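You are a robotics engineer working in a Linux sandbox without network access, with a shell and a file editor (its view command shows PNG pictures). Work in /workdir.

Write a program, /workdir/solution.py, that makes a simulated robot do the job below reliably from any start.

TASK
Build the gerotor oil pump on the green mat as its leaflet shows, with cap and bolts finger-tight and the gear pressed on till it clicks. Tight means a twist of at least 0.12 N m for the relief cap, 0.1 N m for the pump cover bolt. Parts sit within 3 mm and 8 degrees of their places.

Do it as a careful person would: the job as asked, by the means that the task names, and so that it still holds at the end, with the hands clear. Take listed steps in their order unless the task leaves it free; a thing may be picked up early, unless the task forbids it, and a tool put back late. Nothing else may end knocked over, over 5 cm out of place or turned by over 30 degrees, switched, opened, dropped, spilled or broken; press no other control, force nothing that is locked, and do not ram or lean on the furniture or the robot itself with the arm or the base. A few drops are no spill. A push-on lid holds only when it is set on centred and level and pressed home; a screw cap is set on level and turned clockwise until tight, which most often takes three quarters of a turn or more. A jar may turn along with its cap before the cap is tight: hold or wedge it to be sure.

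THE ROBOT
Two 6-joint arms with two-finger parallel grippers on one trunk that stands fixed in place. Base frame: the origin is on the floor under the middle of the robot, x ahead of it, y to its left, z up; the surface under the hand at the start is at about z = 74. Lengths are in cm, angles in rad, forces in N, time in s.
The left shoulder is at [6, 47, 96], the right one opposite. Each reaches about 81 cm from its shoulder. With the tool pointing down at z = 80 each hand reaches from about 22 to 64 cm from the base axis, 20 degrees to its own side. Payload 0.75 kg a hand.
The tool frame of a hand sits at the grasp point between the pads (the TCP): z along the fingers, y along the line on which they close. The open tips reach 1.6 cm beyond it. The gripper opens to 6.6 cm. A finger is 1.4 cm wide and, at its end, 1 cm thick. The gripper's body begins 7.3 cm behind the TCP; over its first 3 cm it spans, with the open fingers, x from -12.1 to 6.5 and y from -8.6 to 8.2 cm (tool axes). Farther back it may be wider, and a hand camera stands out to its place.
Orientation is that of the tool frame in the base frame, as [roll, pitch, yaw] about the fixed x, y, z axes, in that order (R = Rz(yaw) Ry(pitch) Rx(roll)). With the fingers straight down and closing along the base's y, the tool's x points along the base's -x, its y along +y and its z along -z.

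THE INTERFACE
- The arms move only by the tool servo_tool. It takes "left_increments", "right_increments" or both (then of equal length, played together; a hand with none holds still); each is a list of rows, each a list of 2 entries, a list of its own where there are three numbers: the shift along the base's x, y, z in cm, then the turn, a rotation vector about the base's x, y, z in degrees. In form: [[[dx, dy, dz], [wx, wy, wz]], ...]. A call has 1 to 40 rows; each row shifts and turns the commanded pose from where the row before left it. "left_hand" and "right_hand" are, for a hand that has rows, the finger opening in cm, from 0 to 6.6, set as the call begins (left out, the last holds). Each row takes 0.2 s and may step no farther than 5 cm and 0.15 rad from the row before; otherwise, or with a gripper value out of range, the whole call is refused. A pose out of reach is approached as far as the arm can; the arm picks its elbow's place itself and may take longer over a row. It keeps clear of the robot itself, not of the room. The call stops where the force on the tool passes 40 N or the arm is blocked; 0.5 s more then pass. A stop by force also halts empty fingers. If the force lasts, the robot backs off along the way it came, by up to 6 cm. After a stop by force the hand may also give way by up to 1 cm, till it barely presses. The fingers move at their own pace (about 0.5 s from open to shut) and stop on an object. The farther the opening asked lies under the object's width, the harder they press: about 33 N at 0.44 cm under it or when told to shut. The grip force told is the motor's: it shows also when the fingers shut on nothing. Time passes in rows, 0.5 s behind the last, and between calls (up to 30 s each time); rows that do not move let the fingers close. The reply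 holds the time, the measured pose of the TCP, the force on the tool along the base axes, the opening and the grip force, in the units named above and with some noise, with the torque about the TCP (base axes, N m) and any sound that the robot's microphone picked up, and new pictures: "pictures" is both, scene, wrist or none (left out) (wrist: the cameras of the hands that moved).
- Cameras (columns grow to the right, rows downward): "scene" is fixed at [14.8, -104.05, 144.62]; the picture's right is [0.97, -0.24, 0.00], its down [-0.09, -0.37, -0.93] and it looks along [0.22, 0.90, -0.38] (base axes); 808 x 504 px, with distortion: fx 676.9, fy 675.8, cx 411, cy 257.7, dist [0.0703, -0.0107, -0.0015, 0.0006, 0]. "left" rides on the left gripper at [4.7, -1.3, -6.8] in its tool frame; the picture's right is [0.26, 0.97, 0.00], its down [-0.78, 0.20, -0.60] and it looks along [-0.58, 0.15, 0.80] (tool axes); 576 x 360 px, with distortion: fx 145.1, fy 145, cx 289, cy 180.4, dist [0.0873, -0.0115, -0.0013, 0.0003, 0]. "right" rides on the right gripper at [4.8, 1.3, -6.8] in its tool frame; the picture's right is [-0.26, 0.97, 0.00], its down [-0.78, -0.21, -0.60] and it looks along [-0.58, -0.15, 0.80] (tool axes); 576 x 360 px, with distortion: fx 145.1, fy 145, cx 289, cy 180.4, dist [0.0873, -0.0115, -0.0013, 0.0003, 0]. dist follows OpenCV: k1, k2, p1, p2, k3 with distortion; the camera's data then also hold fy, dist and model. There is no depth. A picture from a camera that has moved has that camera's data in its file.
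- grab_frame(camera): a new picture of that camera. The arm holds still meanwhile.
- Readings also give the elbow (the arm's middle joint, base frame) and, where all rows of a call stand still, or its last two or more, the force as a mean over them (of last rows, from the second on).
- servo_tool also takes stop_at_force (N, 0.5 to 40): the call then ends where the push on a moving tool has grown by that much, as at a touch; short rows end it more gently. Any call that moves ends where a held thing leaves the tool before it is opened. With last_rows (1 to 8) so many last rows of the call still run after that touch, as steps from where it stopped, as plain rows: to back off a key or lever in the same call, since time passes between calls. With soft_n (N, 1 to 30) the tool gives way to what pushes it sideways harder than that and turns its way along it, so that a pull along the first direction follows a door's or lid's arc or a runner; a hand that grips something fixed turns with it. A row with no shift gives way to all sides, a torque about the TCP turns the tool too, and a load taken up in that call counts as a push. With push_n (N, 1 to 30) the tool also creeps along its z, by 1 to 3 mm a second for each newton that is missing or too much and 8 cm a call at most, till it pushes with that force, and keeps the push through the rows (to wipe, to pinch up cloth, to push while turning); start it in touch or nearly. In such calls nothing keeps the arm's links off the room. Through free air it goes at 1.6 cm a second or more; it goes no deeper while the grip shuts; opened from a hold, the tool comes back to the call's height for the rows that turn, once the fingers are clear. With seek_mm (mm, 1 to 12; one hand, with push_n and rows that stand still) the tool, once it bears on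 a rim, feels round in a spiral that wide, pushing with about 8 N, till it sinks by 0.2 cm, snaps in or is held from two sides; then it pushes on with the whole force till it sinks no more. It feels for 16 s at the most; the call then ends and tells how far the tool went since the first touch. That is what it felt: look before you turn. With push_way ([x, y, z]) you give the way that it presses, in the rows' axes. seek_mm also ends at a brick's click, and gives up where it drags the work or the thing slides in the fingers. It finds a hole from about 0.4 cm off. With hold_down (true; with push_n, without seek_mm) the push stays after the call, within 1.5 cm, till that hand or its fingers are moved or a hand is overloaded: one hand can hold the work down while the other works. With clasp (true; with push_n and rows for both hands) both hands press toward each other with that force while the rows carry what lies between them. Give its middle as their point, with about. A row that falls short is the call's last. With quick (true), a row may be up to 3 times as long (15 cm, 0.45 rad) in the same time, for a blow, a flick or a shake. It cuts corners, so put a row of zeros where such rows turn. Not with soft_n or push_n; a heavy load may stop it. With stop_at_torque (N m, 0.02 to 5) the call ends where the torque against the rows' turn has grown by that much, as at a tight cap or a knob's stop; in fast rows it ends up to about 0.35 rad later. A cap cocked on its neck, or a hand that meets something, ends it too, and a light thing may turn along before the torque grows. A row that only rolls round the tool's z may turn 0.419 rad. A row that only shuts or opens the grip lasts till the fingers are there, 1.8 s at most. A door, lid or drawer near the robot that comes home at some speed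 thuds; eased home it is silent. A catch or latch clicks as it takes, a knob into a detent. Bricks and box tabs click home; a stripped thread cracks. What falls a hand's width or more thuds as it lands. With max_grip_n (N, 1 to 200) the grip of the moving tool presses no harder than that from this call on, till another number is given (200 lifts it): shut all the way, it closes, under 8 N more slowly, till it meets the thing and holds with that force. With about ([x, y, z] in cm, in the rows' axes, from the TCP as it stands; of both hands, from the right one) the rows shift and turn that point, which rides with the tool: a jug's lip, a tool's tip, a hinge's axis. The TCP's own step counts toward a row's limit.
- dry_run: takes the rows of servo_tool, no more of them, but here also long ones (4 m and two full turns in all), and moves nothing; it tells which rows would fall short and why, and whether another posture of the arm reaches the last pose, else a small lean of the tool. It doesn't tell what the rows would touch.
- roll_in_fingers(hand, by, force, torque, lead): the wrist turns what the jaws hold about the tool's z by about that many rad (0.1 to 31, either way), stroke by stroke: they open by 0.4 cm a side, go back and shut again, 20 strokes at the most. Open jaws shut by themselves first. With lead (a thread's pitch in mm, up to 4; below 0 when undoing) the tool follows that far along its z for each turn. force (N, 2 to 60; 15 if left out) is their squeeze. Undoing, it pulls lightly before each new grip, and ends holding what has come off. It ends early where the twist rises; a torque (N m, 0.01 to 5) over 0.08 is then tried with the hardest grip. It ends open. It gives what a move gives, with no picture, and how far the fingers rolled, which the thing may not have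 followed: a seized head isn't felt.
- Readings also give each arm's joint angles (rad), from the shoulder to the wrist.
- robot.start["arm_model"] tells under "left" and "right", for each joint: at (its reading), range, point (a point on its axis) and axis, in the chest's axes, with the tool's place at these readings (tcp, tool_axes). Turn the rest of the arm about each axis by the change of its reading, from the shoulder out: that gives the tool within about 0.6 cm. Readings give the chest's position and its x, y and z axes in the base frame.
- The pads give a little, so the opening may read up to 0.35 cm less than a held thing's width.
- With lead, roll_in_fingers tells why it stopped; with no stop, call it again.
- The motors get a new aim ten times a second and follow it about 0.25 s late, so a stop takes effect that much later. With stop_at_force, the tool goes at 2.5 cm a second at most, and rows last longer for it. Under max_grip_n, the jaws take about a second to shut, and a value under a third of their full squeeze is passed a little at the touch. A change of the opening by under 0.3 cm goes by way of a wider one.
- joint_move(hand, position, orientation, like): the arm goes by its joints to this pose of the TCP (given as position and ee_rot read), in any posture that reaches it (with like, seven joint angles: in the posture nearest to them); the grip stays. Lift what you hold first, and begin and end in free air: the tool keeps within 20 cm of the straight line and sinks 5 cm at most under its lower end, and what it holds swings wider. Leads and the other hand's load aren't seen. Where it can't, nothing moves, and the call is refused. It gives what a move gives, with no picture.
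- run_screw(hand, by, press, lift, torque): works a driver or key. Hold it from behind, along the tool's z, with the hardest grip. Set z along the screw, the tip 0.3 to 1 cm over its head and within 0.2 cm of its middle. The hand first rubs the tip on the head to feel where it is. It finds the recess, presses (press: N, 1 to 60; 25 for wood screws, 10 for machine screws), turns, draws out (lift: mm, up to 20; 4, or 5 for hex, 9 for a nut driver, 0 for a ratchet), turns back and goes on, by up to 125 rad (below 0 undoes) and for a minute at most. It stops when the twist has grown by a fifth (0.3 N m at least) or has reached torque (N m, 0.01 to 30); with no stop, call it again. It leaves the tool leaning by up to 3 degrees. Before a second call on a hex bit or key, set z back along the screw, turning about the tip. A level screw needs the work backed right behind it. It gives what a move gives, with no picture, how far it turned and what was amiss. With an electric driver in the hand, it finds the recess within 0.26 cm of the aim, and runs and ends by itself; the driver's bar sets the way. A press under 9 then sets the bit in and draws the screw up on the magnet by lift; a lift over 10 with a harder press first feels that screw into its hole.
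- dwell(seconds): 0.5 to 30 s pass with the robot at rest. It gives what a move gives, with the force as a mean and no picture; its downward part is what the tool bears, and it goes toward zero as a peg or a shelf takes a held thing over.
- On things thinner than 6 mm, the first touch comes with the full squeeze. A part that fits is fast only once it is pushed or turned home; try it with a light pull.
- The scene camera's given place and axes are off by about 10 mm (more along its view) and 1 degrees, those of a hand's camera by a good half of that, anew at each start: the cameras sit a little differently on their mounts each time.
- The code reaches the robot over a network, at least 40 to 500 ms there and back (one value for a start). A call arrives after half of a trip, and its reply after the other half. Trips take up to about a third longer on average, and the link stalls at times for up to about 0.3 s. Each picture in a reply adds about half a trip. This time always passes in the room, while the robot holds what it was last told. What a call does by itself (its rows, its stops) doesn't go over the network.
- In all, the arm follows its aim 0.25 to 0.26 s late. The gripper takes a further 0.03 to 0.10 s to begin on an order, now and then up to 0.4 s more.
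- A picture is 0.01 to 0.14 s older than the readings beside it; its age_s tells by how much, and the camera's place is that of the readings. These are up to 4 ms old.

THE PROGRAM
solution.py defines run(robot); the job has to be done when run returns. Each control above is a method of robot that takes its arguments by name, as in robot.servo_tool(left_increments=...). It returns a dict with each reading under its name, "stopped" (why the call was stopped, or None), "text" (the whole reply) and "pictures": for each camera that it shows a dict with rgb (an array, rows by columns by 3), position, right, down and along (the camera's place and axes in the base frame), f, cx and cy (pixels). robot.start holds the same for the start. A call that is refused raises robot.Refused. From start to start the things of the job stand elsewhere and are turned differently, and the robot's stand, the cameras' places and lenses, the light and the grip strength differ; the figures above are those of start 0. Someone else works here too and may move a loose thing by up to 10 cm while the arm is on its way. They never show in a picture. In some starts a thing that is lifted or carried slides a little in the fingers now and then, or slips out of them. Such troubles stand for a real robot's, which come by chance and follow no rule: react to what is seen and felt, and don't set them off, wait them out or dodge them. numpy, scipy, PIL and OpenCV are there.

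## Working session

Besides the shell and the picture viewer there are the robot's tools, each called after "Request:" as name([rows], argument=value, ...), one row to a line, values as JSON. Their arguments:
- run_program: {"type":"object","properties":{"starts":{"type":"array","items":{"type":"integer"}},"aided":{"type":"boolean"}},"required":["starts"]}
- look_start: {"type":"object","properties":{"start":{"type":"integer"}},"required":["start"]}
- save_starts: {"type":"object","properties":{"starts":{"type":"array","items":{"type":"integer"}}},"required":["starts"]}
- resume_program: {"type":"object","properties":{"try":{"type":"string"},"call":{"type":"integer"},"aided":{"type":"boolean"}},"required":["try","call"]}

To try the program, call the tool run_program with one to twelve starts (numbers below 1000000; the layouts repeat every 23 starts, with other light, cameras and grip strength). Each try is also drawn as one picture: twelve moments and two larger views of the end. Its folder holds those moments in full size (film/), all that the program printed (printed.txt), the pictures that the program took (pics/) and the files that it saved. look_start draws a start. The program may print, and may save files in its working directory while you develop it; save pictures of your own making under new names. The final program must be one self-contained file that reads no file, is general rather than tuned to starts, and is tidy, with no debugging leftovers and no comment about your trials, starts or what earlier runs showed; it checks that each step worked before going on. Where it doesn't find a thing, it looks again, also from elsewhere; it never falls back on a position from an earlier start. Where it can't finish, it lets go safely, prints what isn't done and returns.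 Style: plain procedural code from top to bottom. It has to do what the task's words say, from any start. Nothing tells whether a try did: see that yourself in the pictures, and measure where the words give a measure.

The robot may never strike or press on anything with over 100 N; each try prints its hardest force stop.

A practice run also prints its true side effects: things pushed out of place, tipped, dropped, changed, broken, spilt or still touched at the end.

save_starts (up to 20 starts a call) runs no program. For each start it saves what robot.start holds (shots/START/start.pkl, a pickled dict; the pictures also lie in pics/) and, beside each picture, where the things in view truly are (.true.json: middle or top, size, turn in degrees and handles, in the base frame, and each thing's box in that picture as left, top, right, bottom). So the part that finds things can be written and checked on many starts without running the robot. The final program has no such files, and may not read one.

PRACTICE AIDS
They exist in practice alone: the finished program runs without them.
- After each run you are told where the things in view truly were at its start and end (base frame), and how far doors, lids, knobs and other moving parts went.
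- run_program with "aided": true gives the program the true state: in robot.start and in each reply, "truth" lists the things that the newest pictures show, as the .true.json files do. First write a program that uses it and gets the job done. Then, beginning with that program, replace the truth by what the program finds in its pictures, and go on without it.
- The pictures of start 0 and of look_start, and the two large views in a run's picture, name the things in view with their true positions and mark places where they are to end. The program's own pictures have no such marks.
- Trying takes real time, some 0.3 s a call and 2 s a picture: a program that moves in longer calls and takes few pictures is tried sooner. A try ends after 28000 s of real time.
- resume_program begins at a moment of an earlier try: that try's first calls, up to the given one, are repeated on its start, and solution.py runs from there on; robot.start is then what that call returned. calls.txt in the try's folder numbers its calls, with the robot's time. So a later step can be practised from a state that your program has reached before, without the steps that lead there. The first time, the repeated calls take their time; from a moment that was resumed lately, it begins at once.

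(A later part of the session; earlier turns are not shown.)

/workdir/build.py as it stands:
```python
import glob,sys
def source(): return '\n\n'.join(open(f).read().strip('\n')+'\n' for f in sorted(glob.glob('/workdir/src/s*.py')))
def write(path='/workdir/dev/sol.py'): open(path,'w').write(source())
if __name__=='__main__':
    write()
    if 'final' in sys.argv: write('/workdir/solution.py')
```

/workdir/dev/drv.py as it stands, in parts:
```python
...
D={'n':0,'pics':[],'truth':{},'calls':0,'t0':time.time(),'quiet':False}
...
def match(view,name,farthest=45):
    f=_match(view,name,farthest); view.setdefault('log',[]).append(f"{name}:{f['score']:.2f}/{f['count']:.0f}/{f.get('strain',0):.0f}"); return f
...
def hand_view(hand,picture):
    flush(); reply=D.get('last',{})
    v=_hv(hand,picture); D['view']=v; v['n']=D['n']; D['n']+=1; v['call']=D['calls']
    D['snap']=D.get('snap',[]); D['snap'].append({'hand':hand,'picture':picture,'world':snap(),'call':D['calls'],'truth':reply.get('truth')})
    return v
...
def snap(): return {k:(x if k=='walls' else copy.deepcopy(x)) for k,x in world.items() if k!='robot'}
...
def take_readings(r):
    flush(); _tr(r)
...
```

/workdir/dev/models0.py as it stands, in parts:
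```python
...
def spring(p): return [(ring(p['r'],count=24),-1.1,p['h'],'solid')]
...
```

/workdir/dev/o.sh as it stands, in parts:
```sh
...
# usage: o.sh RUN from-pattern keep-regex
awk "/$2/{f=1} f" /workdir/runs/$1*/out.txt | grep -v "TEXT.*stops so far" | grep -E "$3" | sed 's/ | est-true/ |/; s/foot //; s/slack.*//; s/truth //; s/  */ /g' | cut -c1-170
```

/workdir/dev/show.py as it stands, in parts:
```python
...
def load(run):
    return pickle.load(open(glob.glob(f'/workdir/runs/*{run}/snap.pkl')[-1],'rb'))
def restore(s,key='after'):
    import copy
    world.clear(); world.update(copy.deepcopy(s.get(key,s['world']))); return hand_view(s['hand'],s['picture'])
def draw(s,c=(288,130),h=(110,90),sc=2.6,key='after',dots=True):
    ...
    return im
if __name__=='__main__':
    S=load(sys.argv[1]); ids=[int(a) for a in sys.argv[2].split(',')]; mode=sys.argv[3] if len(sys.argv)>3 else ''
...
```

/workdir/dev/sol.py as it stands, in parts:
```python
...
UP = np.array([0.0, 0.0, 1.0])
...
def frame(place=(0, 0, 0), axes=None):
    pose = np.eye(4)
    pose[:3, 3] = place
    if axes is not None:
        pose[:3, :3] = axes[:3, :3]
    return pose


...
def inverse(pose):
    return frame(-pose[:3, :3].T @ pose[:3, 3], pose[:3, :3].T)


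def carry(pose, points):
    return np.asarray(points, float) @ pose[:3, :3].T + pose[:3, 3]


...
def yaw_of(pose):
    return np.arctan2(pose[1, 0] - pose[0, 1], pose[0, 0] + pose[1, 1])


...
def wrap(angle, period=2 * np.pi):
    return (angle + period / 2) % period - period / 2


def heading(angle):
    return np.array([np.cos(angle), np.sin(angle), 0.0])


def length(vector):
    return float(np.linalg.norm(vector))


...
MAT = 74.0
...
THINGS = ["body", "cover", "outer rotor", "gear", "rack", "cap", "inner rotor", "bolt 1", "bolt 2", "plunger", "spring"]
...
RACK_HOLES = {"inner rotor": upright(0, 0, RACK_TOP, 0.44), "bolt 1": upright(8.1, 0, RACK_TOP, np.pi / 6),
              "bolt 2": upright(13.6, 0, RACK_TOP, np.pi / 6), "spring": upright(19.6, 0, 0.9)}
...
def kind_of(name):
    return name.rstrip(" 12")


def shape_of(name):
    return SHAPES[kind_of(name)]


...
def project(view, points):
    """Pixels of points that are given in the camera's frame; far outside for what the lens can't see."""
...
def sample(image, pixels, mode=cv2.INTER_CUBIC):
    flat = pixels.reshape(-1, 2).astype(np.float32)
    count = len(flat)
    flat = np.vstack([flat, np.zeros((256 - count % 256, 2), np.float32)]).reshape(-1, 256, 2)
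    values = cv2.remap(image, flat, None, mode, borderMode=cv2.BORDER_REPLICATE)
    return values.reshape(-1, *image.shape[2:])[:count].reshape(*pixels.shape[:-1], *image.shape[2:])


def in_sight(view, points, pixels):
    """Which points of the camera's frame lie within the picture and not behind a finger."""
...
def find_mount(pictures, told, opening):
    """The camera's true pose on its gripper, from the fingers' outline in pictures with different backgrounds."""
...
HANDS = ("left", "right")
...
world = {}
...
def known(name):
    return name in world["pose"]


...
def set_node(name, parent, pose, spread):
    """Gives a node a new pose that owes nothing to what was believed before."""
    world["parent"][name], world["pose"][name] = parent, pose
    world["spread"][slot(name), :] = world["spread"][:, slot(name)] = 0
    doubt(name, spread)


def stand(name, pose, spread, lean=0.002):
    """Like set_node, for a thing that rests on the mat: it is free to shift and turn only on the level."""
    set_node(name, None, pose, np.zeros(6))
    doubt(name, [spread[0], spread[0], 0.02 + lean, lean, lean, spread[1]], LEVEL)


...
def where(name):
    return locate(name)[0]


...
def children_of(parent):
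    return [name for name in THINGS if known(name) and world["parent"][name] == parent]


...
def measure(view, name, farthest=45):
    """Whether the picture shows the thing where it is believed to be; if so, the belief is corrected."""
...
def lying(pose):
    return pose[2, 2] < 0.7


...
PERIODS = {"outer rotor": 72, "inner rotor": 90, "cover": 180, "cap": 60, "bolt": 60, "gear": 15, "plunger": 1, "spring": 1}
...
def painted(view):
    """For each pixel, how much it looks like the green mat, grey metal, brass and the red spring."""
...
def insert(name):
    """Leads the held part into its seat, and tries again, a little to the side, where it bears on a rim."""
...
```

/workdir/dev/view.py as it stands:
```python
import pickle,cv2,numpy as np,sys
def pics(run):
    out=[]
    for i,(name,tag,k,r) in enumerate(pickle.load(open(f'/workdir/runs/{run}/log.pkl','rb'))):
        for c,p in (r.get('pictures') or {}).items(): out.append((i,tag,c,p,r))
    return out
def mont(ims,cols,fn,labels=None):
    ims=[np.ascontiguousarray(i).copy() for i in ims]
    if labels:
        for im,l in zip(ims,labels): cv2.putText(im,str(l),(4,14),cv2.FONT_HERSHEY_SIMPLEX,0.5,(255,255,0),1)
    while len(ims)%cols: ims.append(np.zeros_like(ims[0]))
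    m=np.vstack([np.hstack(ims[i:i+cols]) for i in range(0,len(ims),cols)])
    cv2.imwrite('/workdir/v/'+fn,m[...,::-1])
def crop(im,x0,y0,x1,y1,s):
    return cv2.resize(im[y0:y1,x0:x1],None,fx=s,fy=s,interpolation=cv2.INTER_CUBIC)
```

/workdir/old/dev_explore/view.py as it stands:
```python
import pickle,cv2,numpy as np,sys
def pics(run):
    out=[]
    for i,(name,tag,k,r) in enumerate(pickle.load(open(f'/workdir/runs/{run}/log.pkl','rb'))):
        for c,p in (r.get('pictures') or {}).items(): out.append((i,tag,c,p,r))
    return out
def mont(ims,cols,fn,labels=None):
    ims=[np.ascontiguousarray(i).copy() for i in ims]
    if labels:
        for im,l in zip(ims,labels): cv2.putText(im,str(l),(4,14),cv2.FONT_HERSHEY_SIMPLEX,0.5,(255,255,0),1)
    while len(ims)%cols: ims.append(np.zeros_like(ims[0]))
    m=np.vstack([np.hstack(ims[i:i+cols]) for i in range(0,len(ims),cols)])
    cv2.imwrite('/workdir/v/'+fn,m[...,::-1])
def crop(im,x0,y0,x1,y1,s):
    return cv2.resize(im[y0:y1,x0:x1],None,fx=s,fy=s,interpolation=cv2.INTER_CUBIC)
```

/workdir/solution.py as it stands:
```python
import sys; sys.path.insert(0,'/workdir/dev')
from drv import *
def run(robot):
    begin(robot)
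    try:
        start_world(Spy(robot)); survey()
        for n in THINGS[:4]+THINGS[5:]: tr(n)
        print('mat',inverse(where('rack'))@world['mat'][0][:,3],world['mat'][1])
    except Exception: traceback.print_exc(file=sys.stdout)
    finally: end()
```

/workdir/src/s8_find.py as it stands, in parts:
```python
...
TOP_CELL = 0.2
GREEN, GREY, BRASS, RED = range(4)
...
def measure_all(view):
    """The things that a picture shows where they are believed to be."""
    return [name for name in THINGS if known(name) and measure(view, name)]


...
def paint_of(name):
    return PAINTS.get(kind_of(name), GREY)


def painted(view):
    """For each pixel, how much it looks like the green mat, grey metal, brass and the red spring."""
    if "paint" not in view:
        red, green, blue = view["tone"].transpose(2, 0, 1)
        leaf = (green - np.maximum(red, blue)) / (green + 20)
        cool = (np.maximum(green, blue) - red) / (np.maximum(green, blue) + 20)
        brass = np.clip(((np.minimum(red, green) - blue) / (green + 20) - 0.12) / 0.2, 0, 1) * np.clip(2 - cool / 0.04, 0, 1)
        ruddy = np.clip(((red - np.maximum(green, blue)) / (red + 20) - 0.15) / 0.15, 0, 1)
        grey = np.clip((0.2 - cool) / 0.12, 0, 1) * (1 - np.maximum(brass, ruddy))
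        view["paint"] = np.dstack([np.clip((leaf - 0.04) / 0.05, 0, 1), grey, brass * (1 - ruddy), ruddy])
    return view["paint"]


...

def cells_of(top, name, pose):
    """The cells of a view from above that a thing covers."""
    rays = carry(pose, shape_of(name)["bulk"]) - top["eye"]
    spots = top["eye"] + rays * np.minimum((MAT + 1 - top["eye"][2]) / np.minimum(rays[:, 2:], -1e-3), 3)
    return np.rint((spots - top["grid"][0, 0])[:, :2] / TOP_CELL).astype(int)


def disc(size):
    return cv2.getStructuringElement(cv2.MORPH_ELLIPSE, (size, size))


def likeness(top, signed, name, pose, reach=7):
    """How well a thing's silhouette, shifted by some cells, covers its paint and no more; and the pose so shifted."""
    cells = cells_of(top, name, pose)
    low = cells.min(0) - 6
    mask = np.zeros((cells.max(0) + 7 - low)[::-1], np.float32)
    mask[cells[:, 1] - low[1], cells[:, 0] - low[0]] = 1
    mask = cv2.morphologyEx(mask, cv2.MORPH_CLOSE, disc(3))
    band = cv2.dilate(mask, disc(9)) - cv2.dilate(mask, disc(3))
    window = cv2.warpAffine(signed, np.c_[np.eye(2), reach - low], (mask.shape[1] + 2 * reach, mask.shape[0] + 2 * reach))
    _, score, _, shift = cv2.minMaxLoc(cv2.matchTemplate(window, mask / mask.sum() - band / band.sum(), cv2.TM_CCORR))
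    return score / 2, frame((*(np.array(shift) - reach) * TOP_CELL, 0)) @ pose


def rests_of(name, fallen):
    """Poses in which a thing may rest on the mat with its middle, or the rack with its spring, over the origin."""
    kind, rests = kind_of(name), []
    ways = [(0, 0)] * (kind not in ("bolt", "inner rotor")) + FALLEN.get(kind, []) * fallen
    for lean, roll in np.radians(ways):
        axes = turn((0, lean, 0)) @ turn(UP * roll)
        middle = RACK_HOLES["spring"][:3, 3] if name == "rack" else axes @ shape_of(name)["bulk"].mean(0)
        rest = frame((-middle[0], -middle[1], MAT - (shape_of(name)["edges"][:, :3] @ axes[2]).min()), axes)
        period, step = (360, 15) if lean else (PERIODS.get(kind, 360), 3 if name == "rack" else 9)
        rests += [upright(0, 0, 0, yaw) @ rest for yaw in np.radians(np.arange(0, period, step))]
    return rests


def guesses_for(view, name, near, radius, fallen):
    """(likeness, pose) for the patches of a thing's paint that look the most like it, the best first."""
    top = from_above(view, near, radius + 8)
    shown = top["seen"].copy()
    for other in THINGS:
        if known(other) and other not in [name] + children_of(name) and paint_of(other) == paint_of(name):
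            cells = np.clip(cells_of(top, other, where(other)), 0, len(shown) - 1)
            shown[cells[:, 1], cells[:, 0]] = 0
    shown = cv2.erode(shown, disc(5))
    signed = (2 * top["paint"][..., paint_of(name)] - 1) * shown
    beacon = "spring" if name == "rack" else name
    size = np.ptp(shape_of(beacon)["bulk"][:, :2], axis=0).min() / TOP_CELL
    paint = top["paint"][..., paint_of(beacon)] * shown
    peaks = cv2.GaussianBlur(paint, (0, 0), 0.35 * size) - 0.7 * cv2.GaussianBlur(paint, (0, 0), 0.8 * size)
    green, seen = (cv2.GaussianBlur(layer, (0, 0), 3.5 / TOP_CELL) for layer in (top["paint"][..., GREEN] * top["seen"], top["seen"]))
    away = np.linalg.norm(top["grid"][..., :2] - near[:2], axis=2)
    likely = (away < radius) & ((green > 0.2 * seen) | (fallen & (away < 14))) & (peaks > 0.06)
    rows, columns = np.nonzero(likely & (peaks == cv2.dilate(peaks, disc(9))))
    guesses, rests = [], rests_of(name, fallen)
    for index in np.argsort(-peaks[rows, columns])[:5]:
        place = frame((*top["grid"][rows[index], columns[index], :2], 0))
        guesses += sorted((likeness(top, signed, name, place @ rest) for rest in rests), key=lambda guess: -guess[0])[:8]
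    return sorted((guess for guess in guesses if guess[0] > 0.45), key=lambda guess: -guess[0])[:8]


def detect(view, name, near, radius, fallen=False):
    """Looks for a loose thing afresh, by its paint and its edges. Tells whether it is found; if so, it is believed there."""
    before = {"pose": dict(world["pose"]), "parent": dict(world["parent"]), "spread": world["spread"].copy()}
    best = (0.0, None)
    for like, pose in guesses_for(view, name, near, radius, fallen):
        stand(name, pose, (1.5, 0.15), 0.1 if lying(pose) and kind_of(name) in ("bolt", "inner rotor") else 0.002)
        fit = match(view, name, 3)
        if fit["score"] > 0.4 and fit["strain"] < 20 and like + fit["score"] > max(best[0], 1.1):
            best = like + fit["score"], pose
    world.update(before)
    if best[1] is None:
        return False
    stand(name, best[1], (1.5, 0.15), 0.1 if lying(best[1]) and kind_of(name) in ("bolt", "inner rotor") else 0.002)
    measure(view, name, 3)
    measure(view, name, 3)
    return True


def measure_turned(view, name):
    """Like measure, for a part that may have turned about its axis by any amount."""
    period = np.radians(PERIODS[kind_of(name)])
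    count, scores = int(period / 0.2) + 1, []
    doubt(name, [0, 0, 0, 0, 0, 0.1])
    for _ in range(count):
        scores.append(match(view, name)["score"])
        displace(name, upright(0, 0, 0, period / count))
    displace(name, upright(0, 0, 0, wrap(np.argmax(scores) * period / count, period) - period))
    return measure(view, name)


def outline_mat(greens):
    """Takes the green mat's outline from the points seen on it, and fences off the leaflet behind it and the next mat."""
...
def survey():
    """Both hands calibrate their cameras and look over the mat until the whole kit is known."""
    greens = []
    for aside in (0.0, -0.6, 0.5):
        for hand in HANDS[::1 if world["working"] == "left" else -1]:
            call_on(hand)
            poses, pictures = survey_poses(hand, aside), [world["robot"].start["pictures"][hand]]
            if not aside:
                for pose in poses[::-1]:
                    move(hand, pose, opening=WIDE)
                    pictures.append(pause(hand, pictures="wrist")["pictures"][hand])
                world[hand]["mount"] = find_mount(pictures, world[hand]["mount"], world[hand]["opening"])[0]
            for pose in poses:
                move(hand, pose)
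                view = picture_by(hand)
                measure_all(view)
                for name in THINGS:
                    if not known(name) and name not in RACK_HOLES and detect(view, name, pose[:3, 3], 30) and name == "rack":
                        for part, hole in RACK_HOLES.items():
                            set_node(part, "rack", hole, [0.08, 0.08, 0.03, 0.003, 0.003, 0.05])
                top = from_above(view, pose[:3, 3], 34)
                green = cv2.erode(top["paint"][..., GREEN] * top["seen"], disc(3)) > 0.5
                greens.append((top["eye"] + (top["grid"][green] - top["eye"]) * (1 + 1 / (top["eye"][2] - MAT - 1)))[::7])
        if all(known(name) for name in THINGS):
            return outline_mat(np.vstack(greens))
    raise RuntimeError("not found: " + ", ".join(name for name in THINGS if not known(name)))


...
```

```bash
cd /workdir; cat > dev/sv.py <<'E'
import sys,glob,pickle,json
from lay import *
from show import load as loadrun, restore
def truthof(k):
    load(k); return {n:where(n) for n in THINGS}
def report(k,T):
    out=[]
    for n in THINGS[:6]+['plunger']:
        if not known(n): out.append(n[:3]+':--'); continue
        W=where(n); dy=np.degrees(wrap(yaw_of(W)-yaw_of(T[n]),np.radians(PERIODS.get(n,360))))
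        out.append('%s:%.1f/%.0f'%(n[:3],length((W[:3,3]-T[n][:3,3])),dy))
    if 'mat' in world:
        c=(inverse(T['rack'])@world['mat'][0])[:2,3]; out.append(f"mat {c-world['mat'][1]} {c+world['mat'][1]}")
    return ' '.join(out)
if __name__=='__main__':
  for d in sorted(glob.glob(f'/workdir/runs/{sys.argv[1]}_start*'),key=lambda d:int(d.split('start')[1])):
    k=int(d.split('start')[1]); T=truthof(k%23); S=pickle.load(open(d+'/snap.pkl','rb')); restore(S[-1]); t=open(d+'/out.txt').read().split('\n')
    print(k,len(S),report(k,T),[l for l in t if l.startswith(('Runtime','mat'))],t[-2][-18:])
E
cd dev; python3 sv.py 018
```

```text
0 6 bod:0.8/0 cov:1.1/0 out:0.9/1 gea:0.9/0 rac:1.2/1 cap:0.5/2 plu:0.7/-0 mat [-7.78 -6.6 ] [45.32 33.03] ['mat [19.94 13.72 -0.11  1.  ] [26.55 19.82]'] 97 cpu 15 sim 68.2
  pic 0 call 0 left 
3 18 bod:0.3/0 cov:-- out:0.4/0 gea:0.4/1 rac:0.5/0 cap:0.4/-2 plu:0.4/0 ['RuntimeError: not found: cover'] 1 cpu 21 sim 117.2
  pic 1 call 0 left 
5 6 bod:1.1/-1 cov:1.1/0 out:1.0/0 gea:0.9/-0 rac:0.9/-0 cap:1.0/-1 plu:1.1/-0 mat [-6.8  -5.25] [47.72 34.26] ['mat [20.22 13.65 -0.05  1.  ] [27.26 19.75]'] 79 cpu 13 sim 63.8
  pic 2 call 0 left 
9 18 bod:16.1/-114 cov:-- out:-- gea:0.6/-0 rac:0.5/-1 cap:2.2/-2 plu:2.3/0 ['RuntimeError: not found: cover, outer rotor'] 1 cpu 29 sim 121.6
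  pic 3 call 0 left 
10 6 bod:0.6/1 cov:0.4/0 out:0.4/1 gea:0.6/1 rac:0.3/1 cap:0.5/1 plu:0.6/-0 mat [-7.52 -7.53] [36.92 33.48] ['mat [15.05 12.65 -0.05  1.  ] [22.22 20.5 ]'] 92 cpu 14 sim 60.1
  pic 4 call 0 left 
14 6 bod:0.5/-0 cov:0.6/-1 out:0.5/-1 gea:0.6/-0 rac:0.4/-0 cap:0.7/-1 plu:0.7/-0 mat [-6.14 -6.56] [49.53 33.1 ] ['mat [21.21 13.25 -0.02  1.  ] [27.83 19.83]'] 97 cpu 18 sim 59.4
  pic 5 call 0 left 
15 6 bod:0.7/1 cov:0.5/0 out:0.7/0 gea:0.9/0 rac:4.6/1 cap:0.5/4 plu:0.9/0 mat [-6.41 -6.66] [47.68 33.35] ['mat [25.34 13.48  0.08  1.  ] [27.05 20.01]'] 93 cpu 16 sim 59.6
  pic 6 call 0 left 
16 6 bod:0.4/-1 cov:0.2/-1 out:0.4/-1 gea:0.5/-0 rac:0.4/-0 cap:0.7/2 plu:0.7/-0 mat [-7.17 -6.32] [36.82 32.95] ['mat [14.9  13.75 -0.05  1.  ] [22.   19.63]'] 97 cpu 16 sim 61.6
  pic 7 call 0 left 
17 18 bod:-- cov:0.6/0 out:0.7/1 gea:0.6/1 rac:0.7/0 cap:0.5/1 plu:0.5/0 ['RuntimeError: not found: body'] 1 cpu 25 sim 133.7
  pic 8 call 0 left 
18 18 bod:0.2/-0 cov:0.2/0 out:-- gea:0.1/0 rac:0.1/0 cap:0.3/1 plu:0.2/0 ['RuntimeError: not found: outer rotor'] 3 cpu 27 sim 115.6
```

```bash
cd /workdir/dev; cat view.py; cat > sv2.py <<'E'
from sv import *
from view import mont
def pics(run,k): return pickle.load(open(glob.glob(f'/workdir/runs/{run}_start{k}/snap.pkl')[0],'rb'))
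if __name__=='__main__':
    ims=[]
    for a in sys.argv[2:]:
        k,i=map(int,a.split(':')); s=pics(sys.argv[1],k)[i]; v=restore(s); p=painted(v)
        q=(p[...,:1]*(0,160,0)+p[...,1:2]*(150,150,150)+p[...,2:3]*(255,200,0)+p[...,3:]*(255,0,0)).clip(0,255).astype(np.uint8)
        ims.append(np.vstack([s['picture']['rgb'][:200,68:508],q[:200,68:508]]))
    mont(ims,3,'a.png',sys.argv[2:])
E
python3 sv2.py 018 3:5 9:2 17:2 18:4 15:0 5:0
```

```text
import pickle,cv2,numpy as np,sys
def pics(run):
    out=[]
    for i,(name,tag,k,r) in enumerate(pickle.load(open(f'/workdir/runs/{run}/log.pkl','rb'))):
        for c,p in (r.get('pictures') or {}).items(): out.append((i,tag,c,p,r))
    return out
def mont(ims,cols,fn,labels=None):
    ims=[np.ascontiguousarray(i).copy() for i in ims]
    if labels:
        for im,l in zip(ims,labels): cv2.putText(im,str(l),(4,14),cv2.FONT_HERSHEY_SIMPLEX,0.5,(255,255,0),1)
    while len(ims)%cols: ims.append(np.zeros_like(ims[0]))
    m=np.vstack([np.hstack(ims[i:i+cols]) for i in range(0,len(ims),cols)])
    cv2.imwrite('/workdir/v/'+fn,m[...,::-1])
def crop(im,x0,y0,x1,y1,s):
    return cv2.resize(im[y0:y1,x0:x1],None,fx=s,fy=s,interpolation=cv2.INTER_CUBIC)
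  pic 0 call 0 left 
  pic 1 call 0 right 
  pic 2 call 0 right 
  pic 3 call 0 left 
  pic 4 call 0 right 
```

View /workdir/v/a.png

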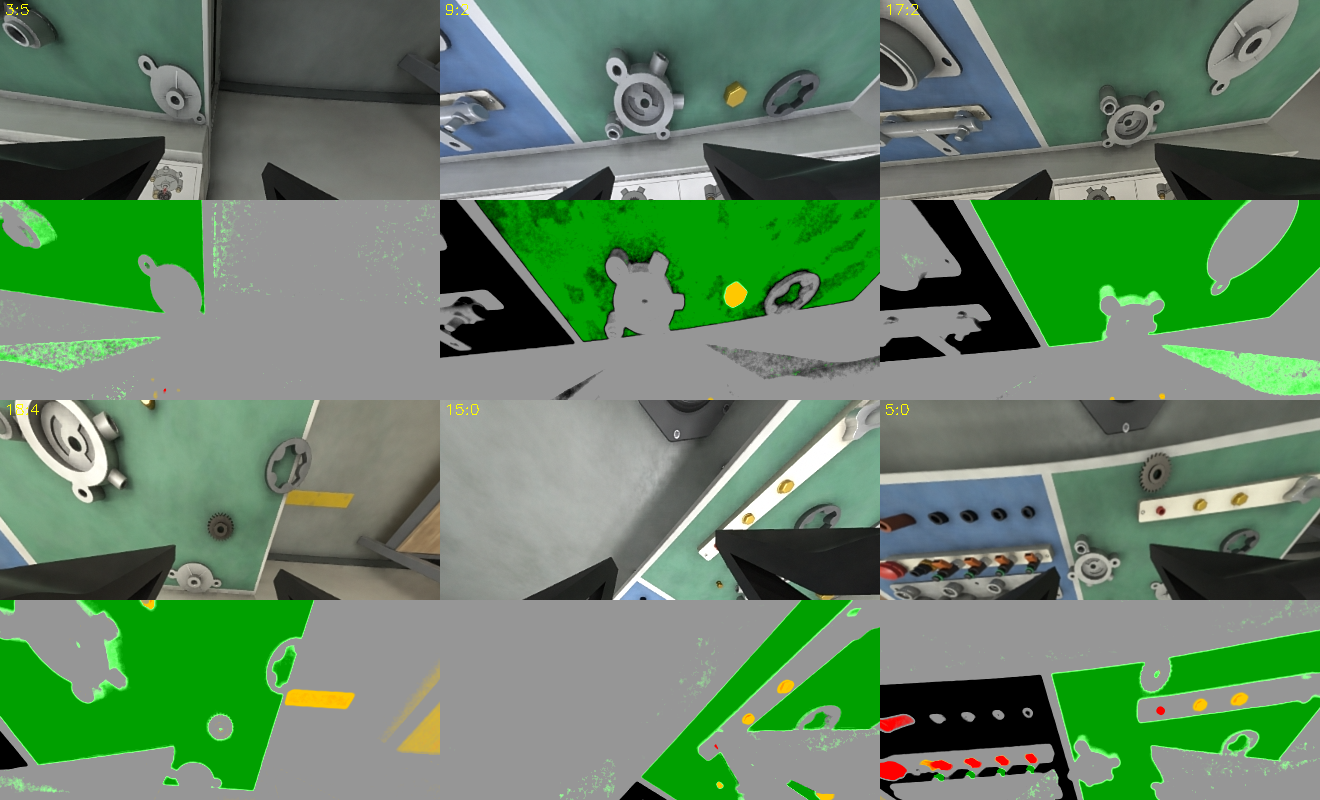

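```bash
cd /workdir; python3 - <<'E'
p='src/s8_find.py'; s=open(p).read()
old=s[s.index('def painted'):s.index('def cells_of')]
new='''def ramp(value, low, high):
    return np.clip((value - low) / (high - low), 0, 1)


def painted(view):
    """For each pixel, how much it looks like the green mat, grey metal, brass and the red spring."""
    if "paint" not in view:
        red, green, blue = view["tone"].transpose(2, 0, 1)
        cool = (np.maximum(green, blue) - red) / (np.maximum(green, blue) + 20)
        leaf = ramp(cool, 0.11, 0.2) * ramp((green - blue) / (green + 20), -0.08, -0.02)
        ruddy = ramp((red - np.maximum(green, blue)) / (red + 20), 0.15, 0.3)
        brass = ramp((np.minimum(red, green) - blue) / (green + 20), 0.12, 0.32) * ramp(cool, 0.08, 0.04) * (1 - ruddy)
        view["paint"] = np.dstack([leaf, ramp(cool, 0.2, 0.08) * (1 - np.maximum(brass, ruddy)), brass, ruddy])
    return view["paint"]


def disc(size):
    return cv2.getStructuringElement(cv2.MORPH_ELLIPSE, (size, size))


def from_above(view, centre, half):
    """The picture's paints laid out on a level square just over the mat, with the cells that are in clear sight,
    those that show the green mat, and those within its outline."""
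    camera = where(view["hand"]) @ inverse(view["back"])
    steps = np.arange(-half, half, TOP_CELL)
    x, y = np.meshgrid(centre[0] + steps, centre[1] + steps)
    grid = np.dstack([x, y, np.full_like(x, MAT + 1)])
    points = carry(inverse(camera), grid)
    pixels = project(view, points)
    seen = in_sight(view, points, pixels) & (np.linalg.norm(points, axis=2) < 14 + 1.1 * (camera[2, 3] - MAT))
    seen = cv2.erode(seen.astype(np.float32), disc(5))
    paint = sample(painted(view), pixels, cv2.INTER_LINEAR)
    _, patches, sizes, _ = cv2.connectedComponentsWithStats(cv2.erode(np.uint8(paint[..., GREEN] * seen > 0.5), disc(3)))
    green, within = (patches > 0) & (sizes[patches, cv2.CC_STAT_AREA] > 12 / TOP_CELL ** 2), np.zeros_like(seen)
    if green.any():
        cv2.fillConvexPoly(within, cv2.convexHull(cv2.findNonZero(np.uint8(green))), 1)
    return {"grid": grid, "eye": camera[:3, 3], "paint": paint, "seen": seen, "green": green, "within": within}


'''
s=s.replace(old,new)
s=s.replace('''def disc(size):
    return cv2.getStructuringElement(cv2.MORPH_ELLIPSE, (size, size))


def likeness''','def likeness')
old=s[s.index('def guesses_for'):s.index('def measure_turned')]
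new='''def guesses_for(view, name, near, radius, fallen):
    """(likeness, pose) for the patches of a thing's paint that look the most like it, the best first."""
    top = from_above(view, near, radius + 8)
    free = np.ones_like(top["seen"])
    for other in THINGS:
        if known(other) and other not in [name] + children_of(name) and paint_of(other) == paint_of(name):
            cells = np.clip(cells_of(top, other, where(other)), 0, len(free) - 1)
            free[cells[:, 1], cells[:, 0]] = 0
    margin = 1 if paint_of(name) == GREY else 61 if fallen else 21
    shown = top["seen"] * cv2.erode(free, disc(5)) * cv2.dilate(top["within"], np.ones((margin, margin), np.uint8))
    signed = (2 * top["paint"][..., paint_of(name)] - 1) * shown
    beacon = "spring" if name == "rack" else name
    size = np.ptp(shape_of(beacon)["bulk"][:, :2], axis=0).min() / TOP_CELL
    paint = top["paint"][..., paint_of(beacon)] * shown
    peaks = cv2.GaussianBlur(paint, (0, 0), 0.35 * size) - 0.7 * cv2.GaussianBlur(paint, (0, 0), 0.8 * size)
    likely = (np.linalg.norm(top["grid"][..., :2] - near[:2], axis=2) < radius) & (peaks > 0.06)
    rows, columns = np.nonzero(likely & (peaks == cv2.dilate(peaks, disc(9))))
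    guesses, rests = [], rests_of(name, fallen)
    for index in np.argsort(-peaks[rows, columns])[:6]:
        place = frame((*top["grid"][rows[index], columns[index], :2], 0))
        guesses += sorted((likeness(top, signed, name, place @ rest) for rest in rests), key=lambda guess: -guess[0])[:5]
    return sorted((guess for guess in guesses if guess[0] > 0.33), key=lambda guess: -guess[0])[:15]


def suppose(name, pose):
    """Takes a thing that has just been spotted to be at about this pose."""
    stand(name, pose, (1.5, 0.15), 0.1 if lying(pose) and kind_of(name) in ("bolt", "inner rotor") else 0.002)
    if name == "rack":
        for part, hole in RACK_HOLES.items():
            set_node(part, "rack", hole, [0.08, 0.08, 0.03, 0.003, 0.003, 0.05])


def paint_share(view, name, pose):
    """How much of a thing's upper part, at a pose in the camera, has the thing's paint."""
    bulk = shape_of(name)["bulk"]
    points = carry(pose, bulk[bulk[:, 2] > bulk[:, 2].max() - 0.3] * (0.7, 0.7, 1))
    pixels = project(view, points)
    return float(np.mean(sample(painted(view), pixels, cv2.INTER_LINEAR)[:, paint_of(name)] * in_sight(view, points, pixels)))


def spot(view, name, near, radius, fallen=False):
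    """Looks for a loose thing afresh, by its paint and its edges. Gives the best find's merit and pose."""
    before = {"pose": dict(world["pose"]), "parent": dict(world["parent"]), "spread": world["spread"].copy()}
    best = (0.0, None)
    for like, pose in guesses_for(view, name, near, radius, fallen):
        suppose(name, pose)
        fit = match(view, name, 3)
        if name == "rack":
            like = min(paint_share(view, part, fit["pose"] @ RACK_HOLES[part]) for part in ("bolt 1", "bolt 2", "spring"))
        merit = (0.4 * like + 0.6 * fit["score"]) * (fit["strain"] < 20 and like > 0.33)
        if merit > best[0]:
            best = merit, pose
    world.update(before)
    return best


def adopt(view, name, pose):
    suppose(name, pose)
    for _ in range(2):
        measure(view, name, 3)


'''
s=s.replace(old,new)
open(p,'w').write(s)
E
python3 build.py; cd dev; cat > sv3.py <<'E'
from sv2 import *
import drv, multiprocessing as mp
drv.flush=lambda:None; drv.D['quiet']=True
def job(k):
    T=truthof(k%23); S=pics(sys.argv[1],k); res={}
    for i,s in enumerate(S[:6]):
        v=restore(s,'world')
        for n in THINGS: world['pose'].pop(n,None); world['parent'].pop(n,None)
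        for n in THINGS[:6]+['plunger']:
            m,P=spot(v,n,where(v['hand'])[:3,3],30)
            if P is None: continue
            ok=length(P[:2,3]-T[n][:2,3])<3 and abs(wrap(yaw_of(P)-yaw_of(T[n]),np.radians(PERIODS.get(n,360))))<.3
            res.setdefault(n,[]).append((ok,round(m,2),i))
    return k,res
if __name__=='__main__':
    ks=sorted(int(d.split('start')[1]) for d in glob.glob(f'/workdir/runs/{sys.argv[1]}_start*'))
    R=mp.Pool(2).map(job,ks)
    for n in THINGS[:6]+['plunger']:
        print(n,'best good',[max([m for ok,m,i in r.get(n,[]) if ok],default=0) for k,r in R],'\n   bad',sorted([(m,k,i) for k,r in R for ok,m,i in r.get(n,[]) if not ok])[::-1][:6])
E
export OMP_NUM_THREADS=1 OPENBLAS_NUM_THREADS=1; time python3 sv3.py 018
```

```text
body best good [0.84, 0.78, 0.83, 0, 0.83, 0.85, 0.85, 0.81, 0.77, 0.78] 
   bad [(0.72, 9, 0), (0.69, 9, 1), (0.52, 14, 3), (0.48, 10, 3), (0.44, 9, 2), (0.44, 0, 3)]
cover best good [0.91, 0.74, 0.89, 0.89, 0.88, 0.85, 0.9, 0.8, 0.82, 0.79] 
   bad [(0.85, 14, 3), (0.52, 17, 1), (0.5, 5, 0), (0.49, 10, 0), (0.48, 9, 1), (0.47, 0, 0)]
outer rotor best good [0.72, 0.82, 0.89, 0.71, 0.78, 0, 0.87, 0.8, 0.86, 0.67] 
   bad [(0.43, 18, 3), (0.43, 9, 2), (0.32, 15, 2), (0.32, 5, 2), (0.31, 16, 2), (0.27, 14, 4)]
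gear best good [0.79, 0.76, 0.67, 0.79, 0.75, 0.64, 0.85, 0.78, 0.83, 0.81] 
   bad [(0.49, 10, 3), (0.48, 17, 3), (0.47, 3, 3), (0.46, 17, 0), (0.43, 9, 3), (0.42, 16, 3)]
rack best good [0.71, 0.82, 0.79, 0.89, 0, 0.65, 0.71, 0.69, 0.85, 0.86] 
   bad [(0.71, 10, 0)]
cap best good [0.86, 0.87, 0.85, 0.76, 0.97, 0.87, 0.88, 0.92, 0.9, 0.92] 
   bad [(0.7, 9, 2), (0.5, 15, 0), (0.48, 3, 3), (0.47, 10, 4), (0.44, 5, 3), (0.43, 17, 3)]
plunger best good [0.73, 0.75, 0.75, 0.77, 0.79, 0.77, 0.76, 0.71, 0.76, 0.73] 
   bad [(0.92, 9, 0), (0.88, 3, 3), (0.81, 18, 3), (0.8, 17, 0), (0.79, 3, 0), (0.78, 17, 3)]
real	3m28.536s
user	5m25.275s
sys	0m8.213s
```

```bash
cd /workdir/dev; cat > sv4.py <<'E'
from sv2 import *
import drv
from show import draw
drv.flush=lambda:None
ims=[]
for a in sys.argv[2:]:
    k,i,n=a.split(':'); k=int(k); i=int(i); n=[t for t in THINGS if t.startswith(n)][0]; T=truthof(k%23); s=pics(sys.argv[1],k)[i]; v=restore(s,'world')
    for x in THINGS: world['pose'].pop(x,None); world['parent'].pop(x,None)
    t=time.time(); m,P=spot(v,n,where(v['hand'])[:3,3],30); 
    if P is not None: print(a,round(m,2),P[:3,3]-T[n][:3,3],np.degrees(wrap(yaw_of(P)-yaw_of(T[n]))).round(),round(time.time()-t,1)); adopt(v,n,P)
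    s['after']=drv.snap(); ims.append(draw(s,c=(288,120),h=(288,120),sc=1))
mont(ims,2,'a.png',sys.argv[2:])
E
python3 sv4.py 018 9:0:body 9:2:body 14:3:cover 14:3:outer 14:4:outer 10:0:rack
```

```text
9:0:body 0.72 [-2.9   1.47  0.05] 2.0 3.1
9:2:body 0.44 [ 1.67 -0.03  0.05] -97.0 1.5
14:3:cover 0.85 [-1.27 -3.01  0.  ] 175.0 1.6
14:4:outer 0.27 [  8.14 -23.65   0.  ] -96.0 0.7
10:0:rack 0.71 [-2.39 -2.05 -0.  ] 6.0 2.1
```

View /workdir/v/a.png

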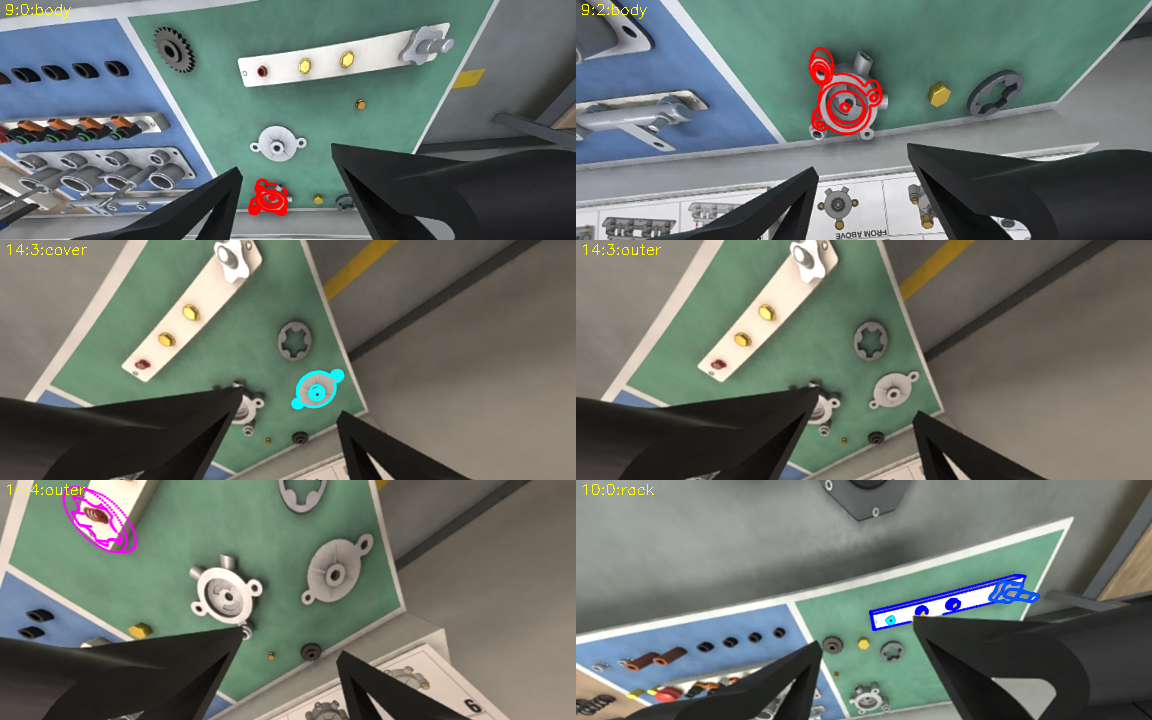

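```bash
cd /workdir/dev; cat > sv5.py <<'E'
from sv2 import *
import drv
drv.flush=lambda:None
def chroma(c): c=np.asarray(c,float)+4; return np.log(c[...,[0,2]]/c[...,1:2])
for k in (0,3,5,9,10,14,15,16,17,18):
  S=pics('018',k)[:6]
  for h in HANDS:
    acc={}
    for s in S:
        if s['hand']!=h: continue
        v=restore(s); cam=v['back']@inverse(where(h))
        spots={}
        if known('rack'): spots={'rack':('rack',[(x,y,2) for x in (4,11,17) for y in (-.8,.8)]),'mat':('rack',[(x,y,0) for x in range(0,30,3) for y in (-4,5,9,14,20,25)]),'blue':('rack',[(37.5,y,0) for y in range(0,30,3)]),'red':('spring',[(0,0,2.2)])}
        if known('cap'): spots['cap']=('cap',[(0,0,1.9)])
        if known('outer rotor'): spots['outer']=('outer rotor',[2.2*heading(a*1.2566)+UP*1.4 for a in range(5)])
        for n,(o,p) in spots.items():
            P=carry(cam@where(o),p); px=project(v,P); ok=in_sight(v,P,px); acc.setdefault(n,[]).extend(sample(v['tone'],px)[ok])
    px=np.vstack([s['picture']['rgb'][:150:3,::3].reshape(-1,3) for s in S if s['hand']==h]); px=px[(px.min(1)>60)&(px.max(1)<245)]; c=chroma(px); m=np.zeros(2)
    for _ in range(5): m=np.median(c[np.linalg.norm(c-m,axis=1)<.2],0)
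    print(k,h[0],'cast',m,' '.join(f"{n}{np.median(chroma(a),0)-m}" for n,a in acc.items() if len(a)).replace('  ',' '))
E
python3 sv5.py
```

```text
0 l cast [-0.07 -0.04] rack[0.07 0.04] mat[-0.28 -0.1 ] blue[0.07 0.04] red[ 0.27 -0.05] outer[0.  0.04]
0 r cast [-0.05 -0.05] rack[0.05 0.05] mat[-0.32 -0.14] blue[ 0.01 -0. ] red[ 0.25 -0.03] cap[ 0.1 -0.41] outer[-0.01 0.02]
3 l cast [-0.04 -0.04] rack[ 0.04 -0.02] mat[-0.31 -0.12] blue[0.03 0.02] red[0.14 0.01] outer[0.01 0.06]
3 r cast [-0.03 -0.03] rack[ 0.03 -0.05] mat[-0.34 -0.13] blue[0.  0.01] red[ 1.05 -0.13] cap[ 0.19 -0.84] outer[-0.02 0.04]
5 l cast [ 0.01 -0.09] rack[0.02 0.03] mat[-0.3 -0.12] blue[0.02 0.03] red[ 0.32 -0.05] cap[ 0.07 -0.51] outer[0.  0.05]
5 r cast [-0.01 -0.07] rack[ 0.03 -0.04] mat[-0.34 -0.15] blue[0.01 0. ] red[ 0.45 -0.11] cap[ 0.19 -0.88]
9 l cast [-0.02 -0.04] rack[0.02 0.03] mat[-0.29 -0.11] cap[-0.3 -0.13]
9 r cast [-0.03  0.02] rack[ 0.04 -0.04] mat[-0.32 -0.12] blue[-0.14 -0.05] red[ 1.1 -0.03] cap[ 0.19 -0.86]
10 l cast [-0.08 -0.03] rack[0.04 0.06] mat[-0.29 -0.11] blue[0.02 0.04] outer[0.01 0.05]
10 r cast [-0.03 -0.05] rack[0.03 0.04] mat[-0.32 -0.14] blue[0.03 0.01] red[ 0.84 -0.26] cap[ 0.19 -0.81] outer[0.01 0.04]
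14 l cast [ 0.07 -0.09] rack[-0.03 0. ] mat[-0.32 -0.12] blue[-0.01 0.03] red[ 0.17 -0.02] cap[ 0.18 -0.82] outer[-0.01 0.06]
14 r cast [ 0.01 -0.07] rack[ 0.01 -0.02] mat[-0.31 -0.14] blue[0.02 0.01] red[ 0.7 -0.11] cap[ 0.2 -0.82]
15 l cast [ 0.03 -0.07] rack[ 0.01 -0. ] mat[-0.31 -0.11] blue[-0.33 -0.11] red[ 0.14 -0.7 ] cap[ 0.18 -0.84] outer[-0.01 0.07]
15 r cast [-0.02 -0.04] rack[0.02 0.04] mat[-0.31 -0.13] blue[-0.3 -0.13] red[ 0.18 -0.61]
16 l cast [ 0.   -0.11] rack[0.02 0.02] mat[-0.31 -0.11] blue[0.01 0.03] red[ 0.27 -0.02] cap[ 0.12 -0.57] outer[-0.01 0.07]
16 r cast [ 0.   -0.06] rack[ 0.01 -0.05] mat[-0.33 -0.15] blue[-0.01 -0.01] red[ 0.31 -0.07] cap[ 0.15 -0.76]
17 l cast [-0.03 -0.07] rack[0.03 0.04] mat[-0.3 -0.12] blue[0.02 0.02] red[0.14 0. ] cap[ 0.19 -0.76] outer[0.  0.06]
17 r cast [-0.01 -0.06] rack[ 0.04 -0.06] mat[-0.33 -0.14] blue[0.01 0.01] red[ 1.23 -0.45] cap[ 0.11 -0.63]
18 l cast [ 0.01 -0.11] rack[-0.  0.03] mat[-0.31 -0.11] blue[0.  0.04] red[ 0.5 -0.14] cap[ 0.05 -0.48]
18 r cast [ 0.03 -0.11] rack[-0.02 -0.03] mat[-0.34 -0.16] blue[0. 0.] red[ 0.45 -0.04] cap[ 0.17 -0.83]
```

```bash
cd /workdir; python3 - <<'E'
p='src/s8_find.py'; s=open(p).read()
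old=s[s.index('def painted'):s.index('def disc')]
new='''def hues(colours):
    """The logarithms of red over green and of blue over green."""
    return np.log((np.maximum(colours[..., ::2], 0) + 4.0) / (np.maximum(colours[..., 1:2], 0) + 4.0))


def colour_cast(pictures):
    """The hues that grey has in a camera."""
    colours = np.vstack([picture["rgb"][:150:3, ::3].reshape(-1, 3) for picture in pictures])
    found, cast = hues(colours[(colours.min(1) > 60) & (colours.max(1) < 245)]), np.zeros(2)
    for _ in range(5):
        cast = np.median(found[np.linalg.norm(found - cast, axis=1) < 0.2], axis=0)
    return cast


def painted(view):
    """For each pixel, how much it looks like the green mat, grey metal, brass and the red spring."""
    if "paint" not in view:
        red, blue = (hues(view["tone"]) - world[view["hand"]]["cast"]).transpose(2, 0, 1)
        ruddy = ramp(red + 0.35 * np.minimum(blue, 0), 0.15, 0.35)
        brass = ramp(blue, -0.2, -0.45) * ramp(red, -0.12, -0.02) * (1 - ruddy)
        grey = ramp(red, -0.21, -0.11) * (1 - np.maximum(brass, ruddy))
        view["paint"] = np.float32(np.dstack([ramp(red, -0.12, -0.2) * ramp(blue, 0.06, 0.0), grey, brass, ruddy]))
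    return view["paint"]


'''
s=s.replace(old,new)
old=s[s.index('def likeness'):s.index('def rests_of')]
new='''def likeness(top, signed, name, pose, reach=7):
    """How well a thing's silhouette, shifted by some cells, covers its paint and no more; and the pose so shifted.
    The signed cells are 1 on its paint, -1 on any other, and 0 where that can't be told."""
    cells = cells_of(top, name, pose)
    low = cells.min(0) - 6
    mask = np.zeros((cells.max(0) + 7 - low)[::-1], np.float32)
    mask[cells[:, 1] - low[1], cells[:, 0] - low[0]] = 1
    mask = cv2.morphologyEx(mask, cv2.MORPH_CLOSE, disc(3))
    band = cv2.dilate(mask, disc(9)) - cv2.dilate(mask, disc(3))
    window = cv2.warpAffine(signed, np.c_[np.eye(2), reach - low], (mask.shape[1] + 2 * reach, mask.shape[0] + 2 * reach))
    pattern = (mask / mask.sum() - band / band.sum()) / 2
    agree, told = (cv2.matchTemplate(*pair, cv2.TM_CCORR) for pair in ((window, pattern), (np.abs(window), np.abs(pattern))))
    _, score, _, shift = cv2.minMaxLoc(agree / (0.25 + 0.75 * told))
    return score, frame((*(np.array(shift) - reach) * TOP_CELL, 0)) @ pose


'''
s=s.replace(old,new)
s=s.replace('''                world[hand]["mount"] = find_mount(pictures, world[hand]["mount"], world[hand]["opening"])[0]
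''','''                world[hand]["mount"] = find_mount(pictures, world[hand]["mount"], world[hand]["opening"])[0]
                world[hand]["cast"] = colour_cast(pictures)
''')
old=s[s.index('                for name in THINGS:\n                    if not known(name) and name not in RACK_HOLES'):s.index('                greens.append')]
new='''                for name in THINGS:
                    if not known(name) and name not in RACK_HOLES and (paint_of(name) == GREY or known("rack")):
                        detect(view, name, pose[:3, 3], 30)
                top = from_above(view, pose[:3, 3], 34)
'''
s=s.replace(old,new)
s=s.replace('(top["grid"][green] - top["eye"])','(top["grid"][top["green"]] - top["eye"])')
old=s[s.index('def adopt'):s.index('def measure_turned')]
new='''def detect(view, name, near, radius, fallen=False):
    """Tells whether a loose thing is spotted in the picture; if so, it is believed to be there."""
    merit, pose = spot(view, name, near, radius, fallen)
    if merit > 0.6:
        suppose(name, pose)
        measure(view, name, 3)
        measure(view, name, 3)
    return merit > 0.6


'''
s=s.replace(old,new)
s=s.replace("guess[0] > 0.33), key=lambda guess: -guess[0])[:15]","guess[0] > 0.45), key=lambda guess: -guess[0])[:10]")
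open(p,'w').write(s)
E
python3 build.py; cd dev; cat > sv6.py <<'E'
"""replay the survey's detection on recorded pictures"""
from sv2 import *
import drv, multiprocessing as mp
drv.flush=lambda:None
def job(k):
    T=truthof(k%23); S=pics(sys.argv[1],k); log=[]; greens=[]; t=time.time()
    restore(S[0],'world'); sp=sol.spot
    def spy(v,n,*a):
        r=sp(v,n,*a)
        if r[0]>.45: log.append('%s%d:%.2f'%(n[:2],i,r[0]))
        return r
    sol.spot=spy
    for i,s in enumerate(S[:6]):
        h=s['hand']; w=s['world']; world[h]['mount']=w[h]['mount']; world[h]['cast']=colour_cast([x['picture'] for x in S[:6] if x['hand']==h])
        sol.take_readings({**{f'{a}_position':w[a]['read'][:3,3] for a in HANDS},**{f'{a}_ee_rot':Rotation.from_matrix(w[a]['read'][:3,:3]).as_euler('xyz') for a in HANDS},**{f'{a}_gripper_width':w[a]['opening'] for a in HANDS},**{f'{a}_joint angles':np.insert(w[a]['joints']*w[a]['chain']['signs'],2,0) for a in HANDS}})
        view=hand_view(h,s['picture']); measure_all(view); p=where(h)[:3,3]
        for name in THINGS:
            if not known(name) and name not in RACK_HOLES and (paint_of(name)==GREY or known('rack')): detect(view,name,p,30)
        top=from_above(view,p,34); greens.append((top["eye"] + (top["grid"][top['green']] - top["eye"]) * (1 + 1 / (top["eye"][2] - MAT - 1)))[::7])
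    sol.spot=sp
    if known('rack'): outline_mat(np.vstack(greens))
    return f'{k} {report(k,T)} | '+' '.join(log)+' %.0fs'%(time.time()-t)
if __name__=='__main__':
    ks=[int(a) for a in sys.argv[2:]] or sorted(int(d.split('start')[1]) for d in glob.glob(f'/workdir/runs/{sys.argv[1]}_start*'))
    print('\n'.join(mp.Pool(2).map(job,ks)))
E
export OMP_NUM_THREADS=1 OPENBLAS_NUM_THREADS=1; time python3 sv6.py 018
```

```text
0 bod:0.3/0 cov:0.6/1 out:0.3/1 gea:0.6/0 rac:0.7/1 cap:0.3/3 plu:0.1/-0 mat [-7.21 -6.65] [36.14 32.78] | bo0:0.80 ge0:0.81 ra0:0.86 ca0:0.91 pl0:0.77 ou2:0.77 co3:0.89 13s
3 bod:0.9/1 cov:1.2/1 out:1.3/1 gea:0.7/1 rac:1.3/1 cap:0.7/-2 plu:1.2/-0 mat [-7.07 -6.65] [36.36 33.27] | bo0:0.84 ou0:0.69 ge0:0.79 ra0:0.86 ca0:0.83 pl1:0.77 co3:0.76 13s
5 bod:0.5/-0 cov:0.4/1 out:0.4/1 gea:0.3/1 rac:0.2/0 cap:0.3/0 plu:0.4/-0 mat [-7.19 -5.81] [35.87 33.32] | bo0:0.84 ou0:0.66 ge0:0.70 ra0:0.79 pl0:0.76 ca1:0.85 co2:0.87 12s
9 bod:0.3/0 cov:0.4/1 out:0.6/1 gea:0.7/1 rac:0.7/1 cap:0.5/-0 plu:0.6/0 mat [-7.49 -6.11] [36.12 32.49] | bo0:0.82 co0:0.89 ge0:0.83 ra0:0.90 ca0:0.84 pl0:0.77 ou2:0.74 14s
10 bod:0.8/1 cov:0.6/1 out:0.6/1 gea:0.7/0 rac:0.5/1 cap:0.7/4 plu:0.8/-0 mat [-7.64 -6.31] [35.57 33.31] | bo0:0.70 ou0:0.77 ge0:0.72 ra0:0.70 ca0:0.85 pl0:0.75 co1:0.76 11s
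14 bod:1.0/-1 cov:0.8/-1 out:1.0/-1 gea:0.7/-1 rac:1.1/-1 cap:1.1/-1 plu:0.7/0 mat [-7.78 -7.09] [35.32 32.65] | ge0:0.50 ra0:0.68 ca0:0.75 bo1:0.75 co3:0.89 ou3:0.88 ge3:0.66 pl3:0.72 14s
15 bod:0.5/0 cov:0.4/0 out:0.4/0 gea:0.4/1 rac:0.3/0 cap:0.4/8 plu:0.5/0 mat [-6.73 -5.89] [36.71 33.63] | ou0:0.67 ge0:0.52 ge1:0.87 bo3:0.87 co3:0.87 ra3:0.72 ca3:0.83 pl4:0.76 17s
16 bod:1.3/2 cov:1.6/2 out:1.9/2 gea:0.8/2 rac:2.3/2 cap:1.3/3 plu:1.5/0 mat [-6.28 -7.2 ] [36.31 32.52] | bo0:0.73 ou0:0.74 ge0:0.71 ra0:0.91 ca0:0.89 pl0:0.78 co2:0.85 11s
17 bod:0.6/0 cov:0.6/-1 out:0.4/-0 gea:0.5/-0 rac:0.4/-0 cap:0.5/-0 plu:0.6/-0 mat [-6.7  -5.91] [36.68 45.85] | bo0:0.72 co0:0.80 ou0:0.69 ge0:0.71 ra0:0.86 ca0:0.91 pl0:0.81 11s
18 bod:0.2/-0 cov:0.2/0 out:0.3/0 gea:0.2/0 rac:0.3/0 cap:0.1/0 plu:0.2/0 mat [-7.11 -6.45] [36.03 32.82] | bo0:0.77 ra0:0.92 ca0:0.92 pl0:0.76 co3:0.83 ou3:0.70 ge3:0.74 11s
real	1m14.280s
user	2m2.835s
sys	0m3.130s
```

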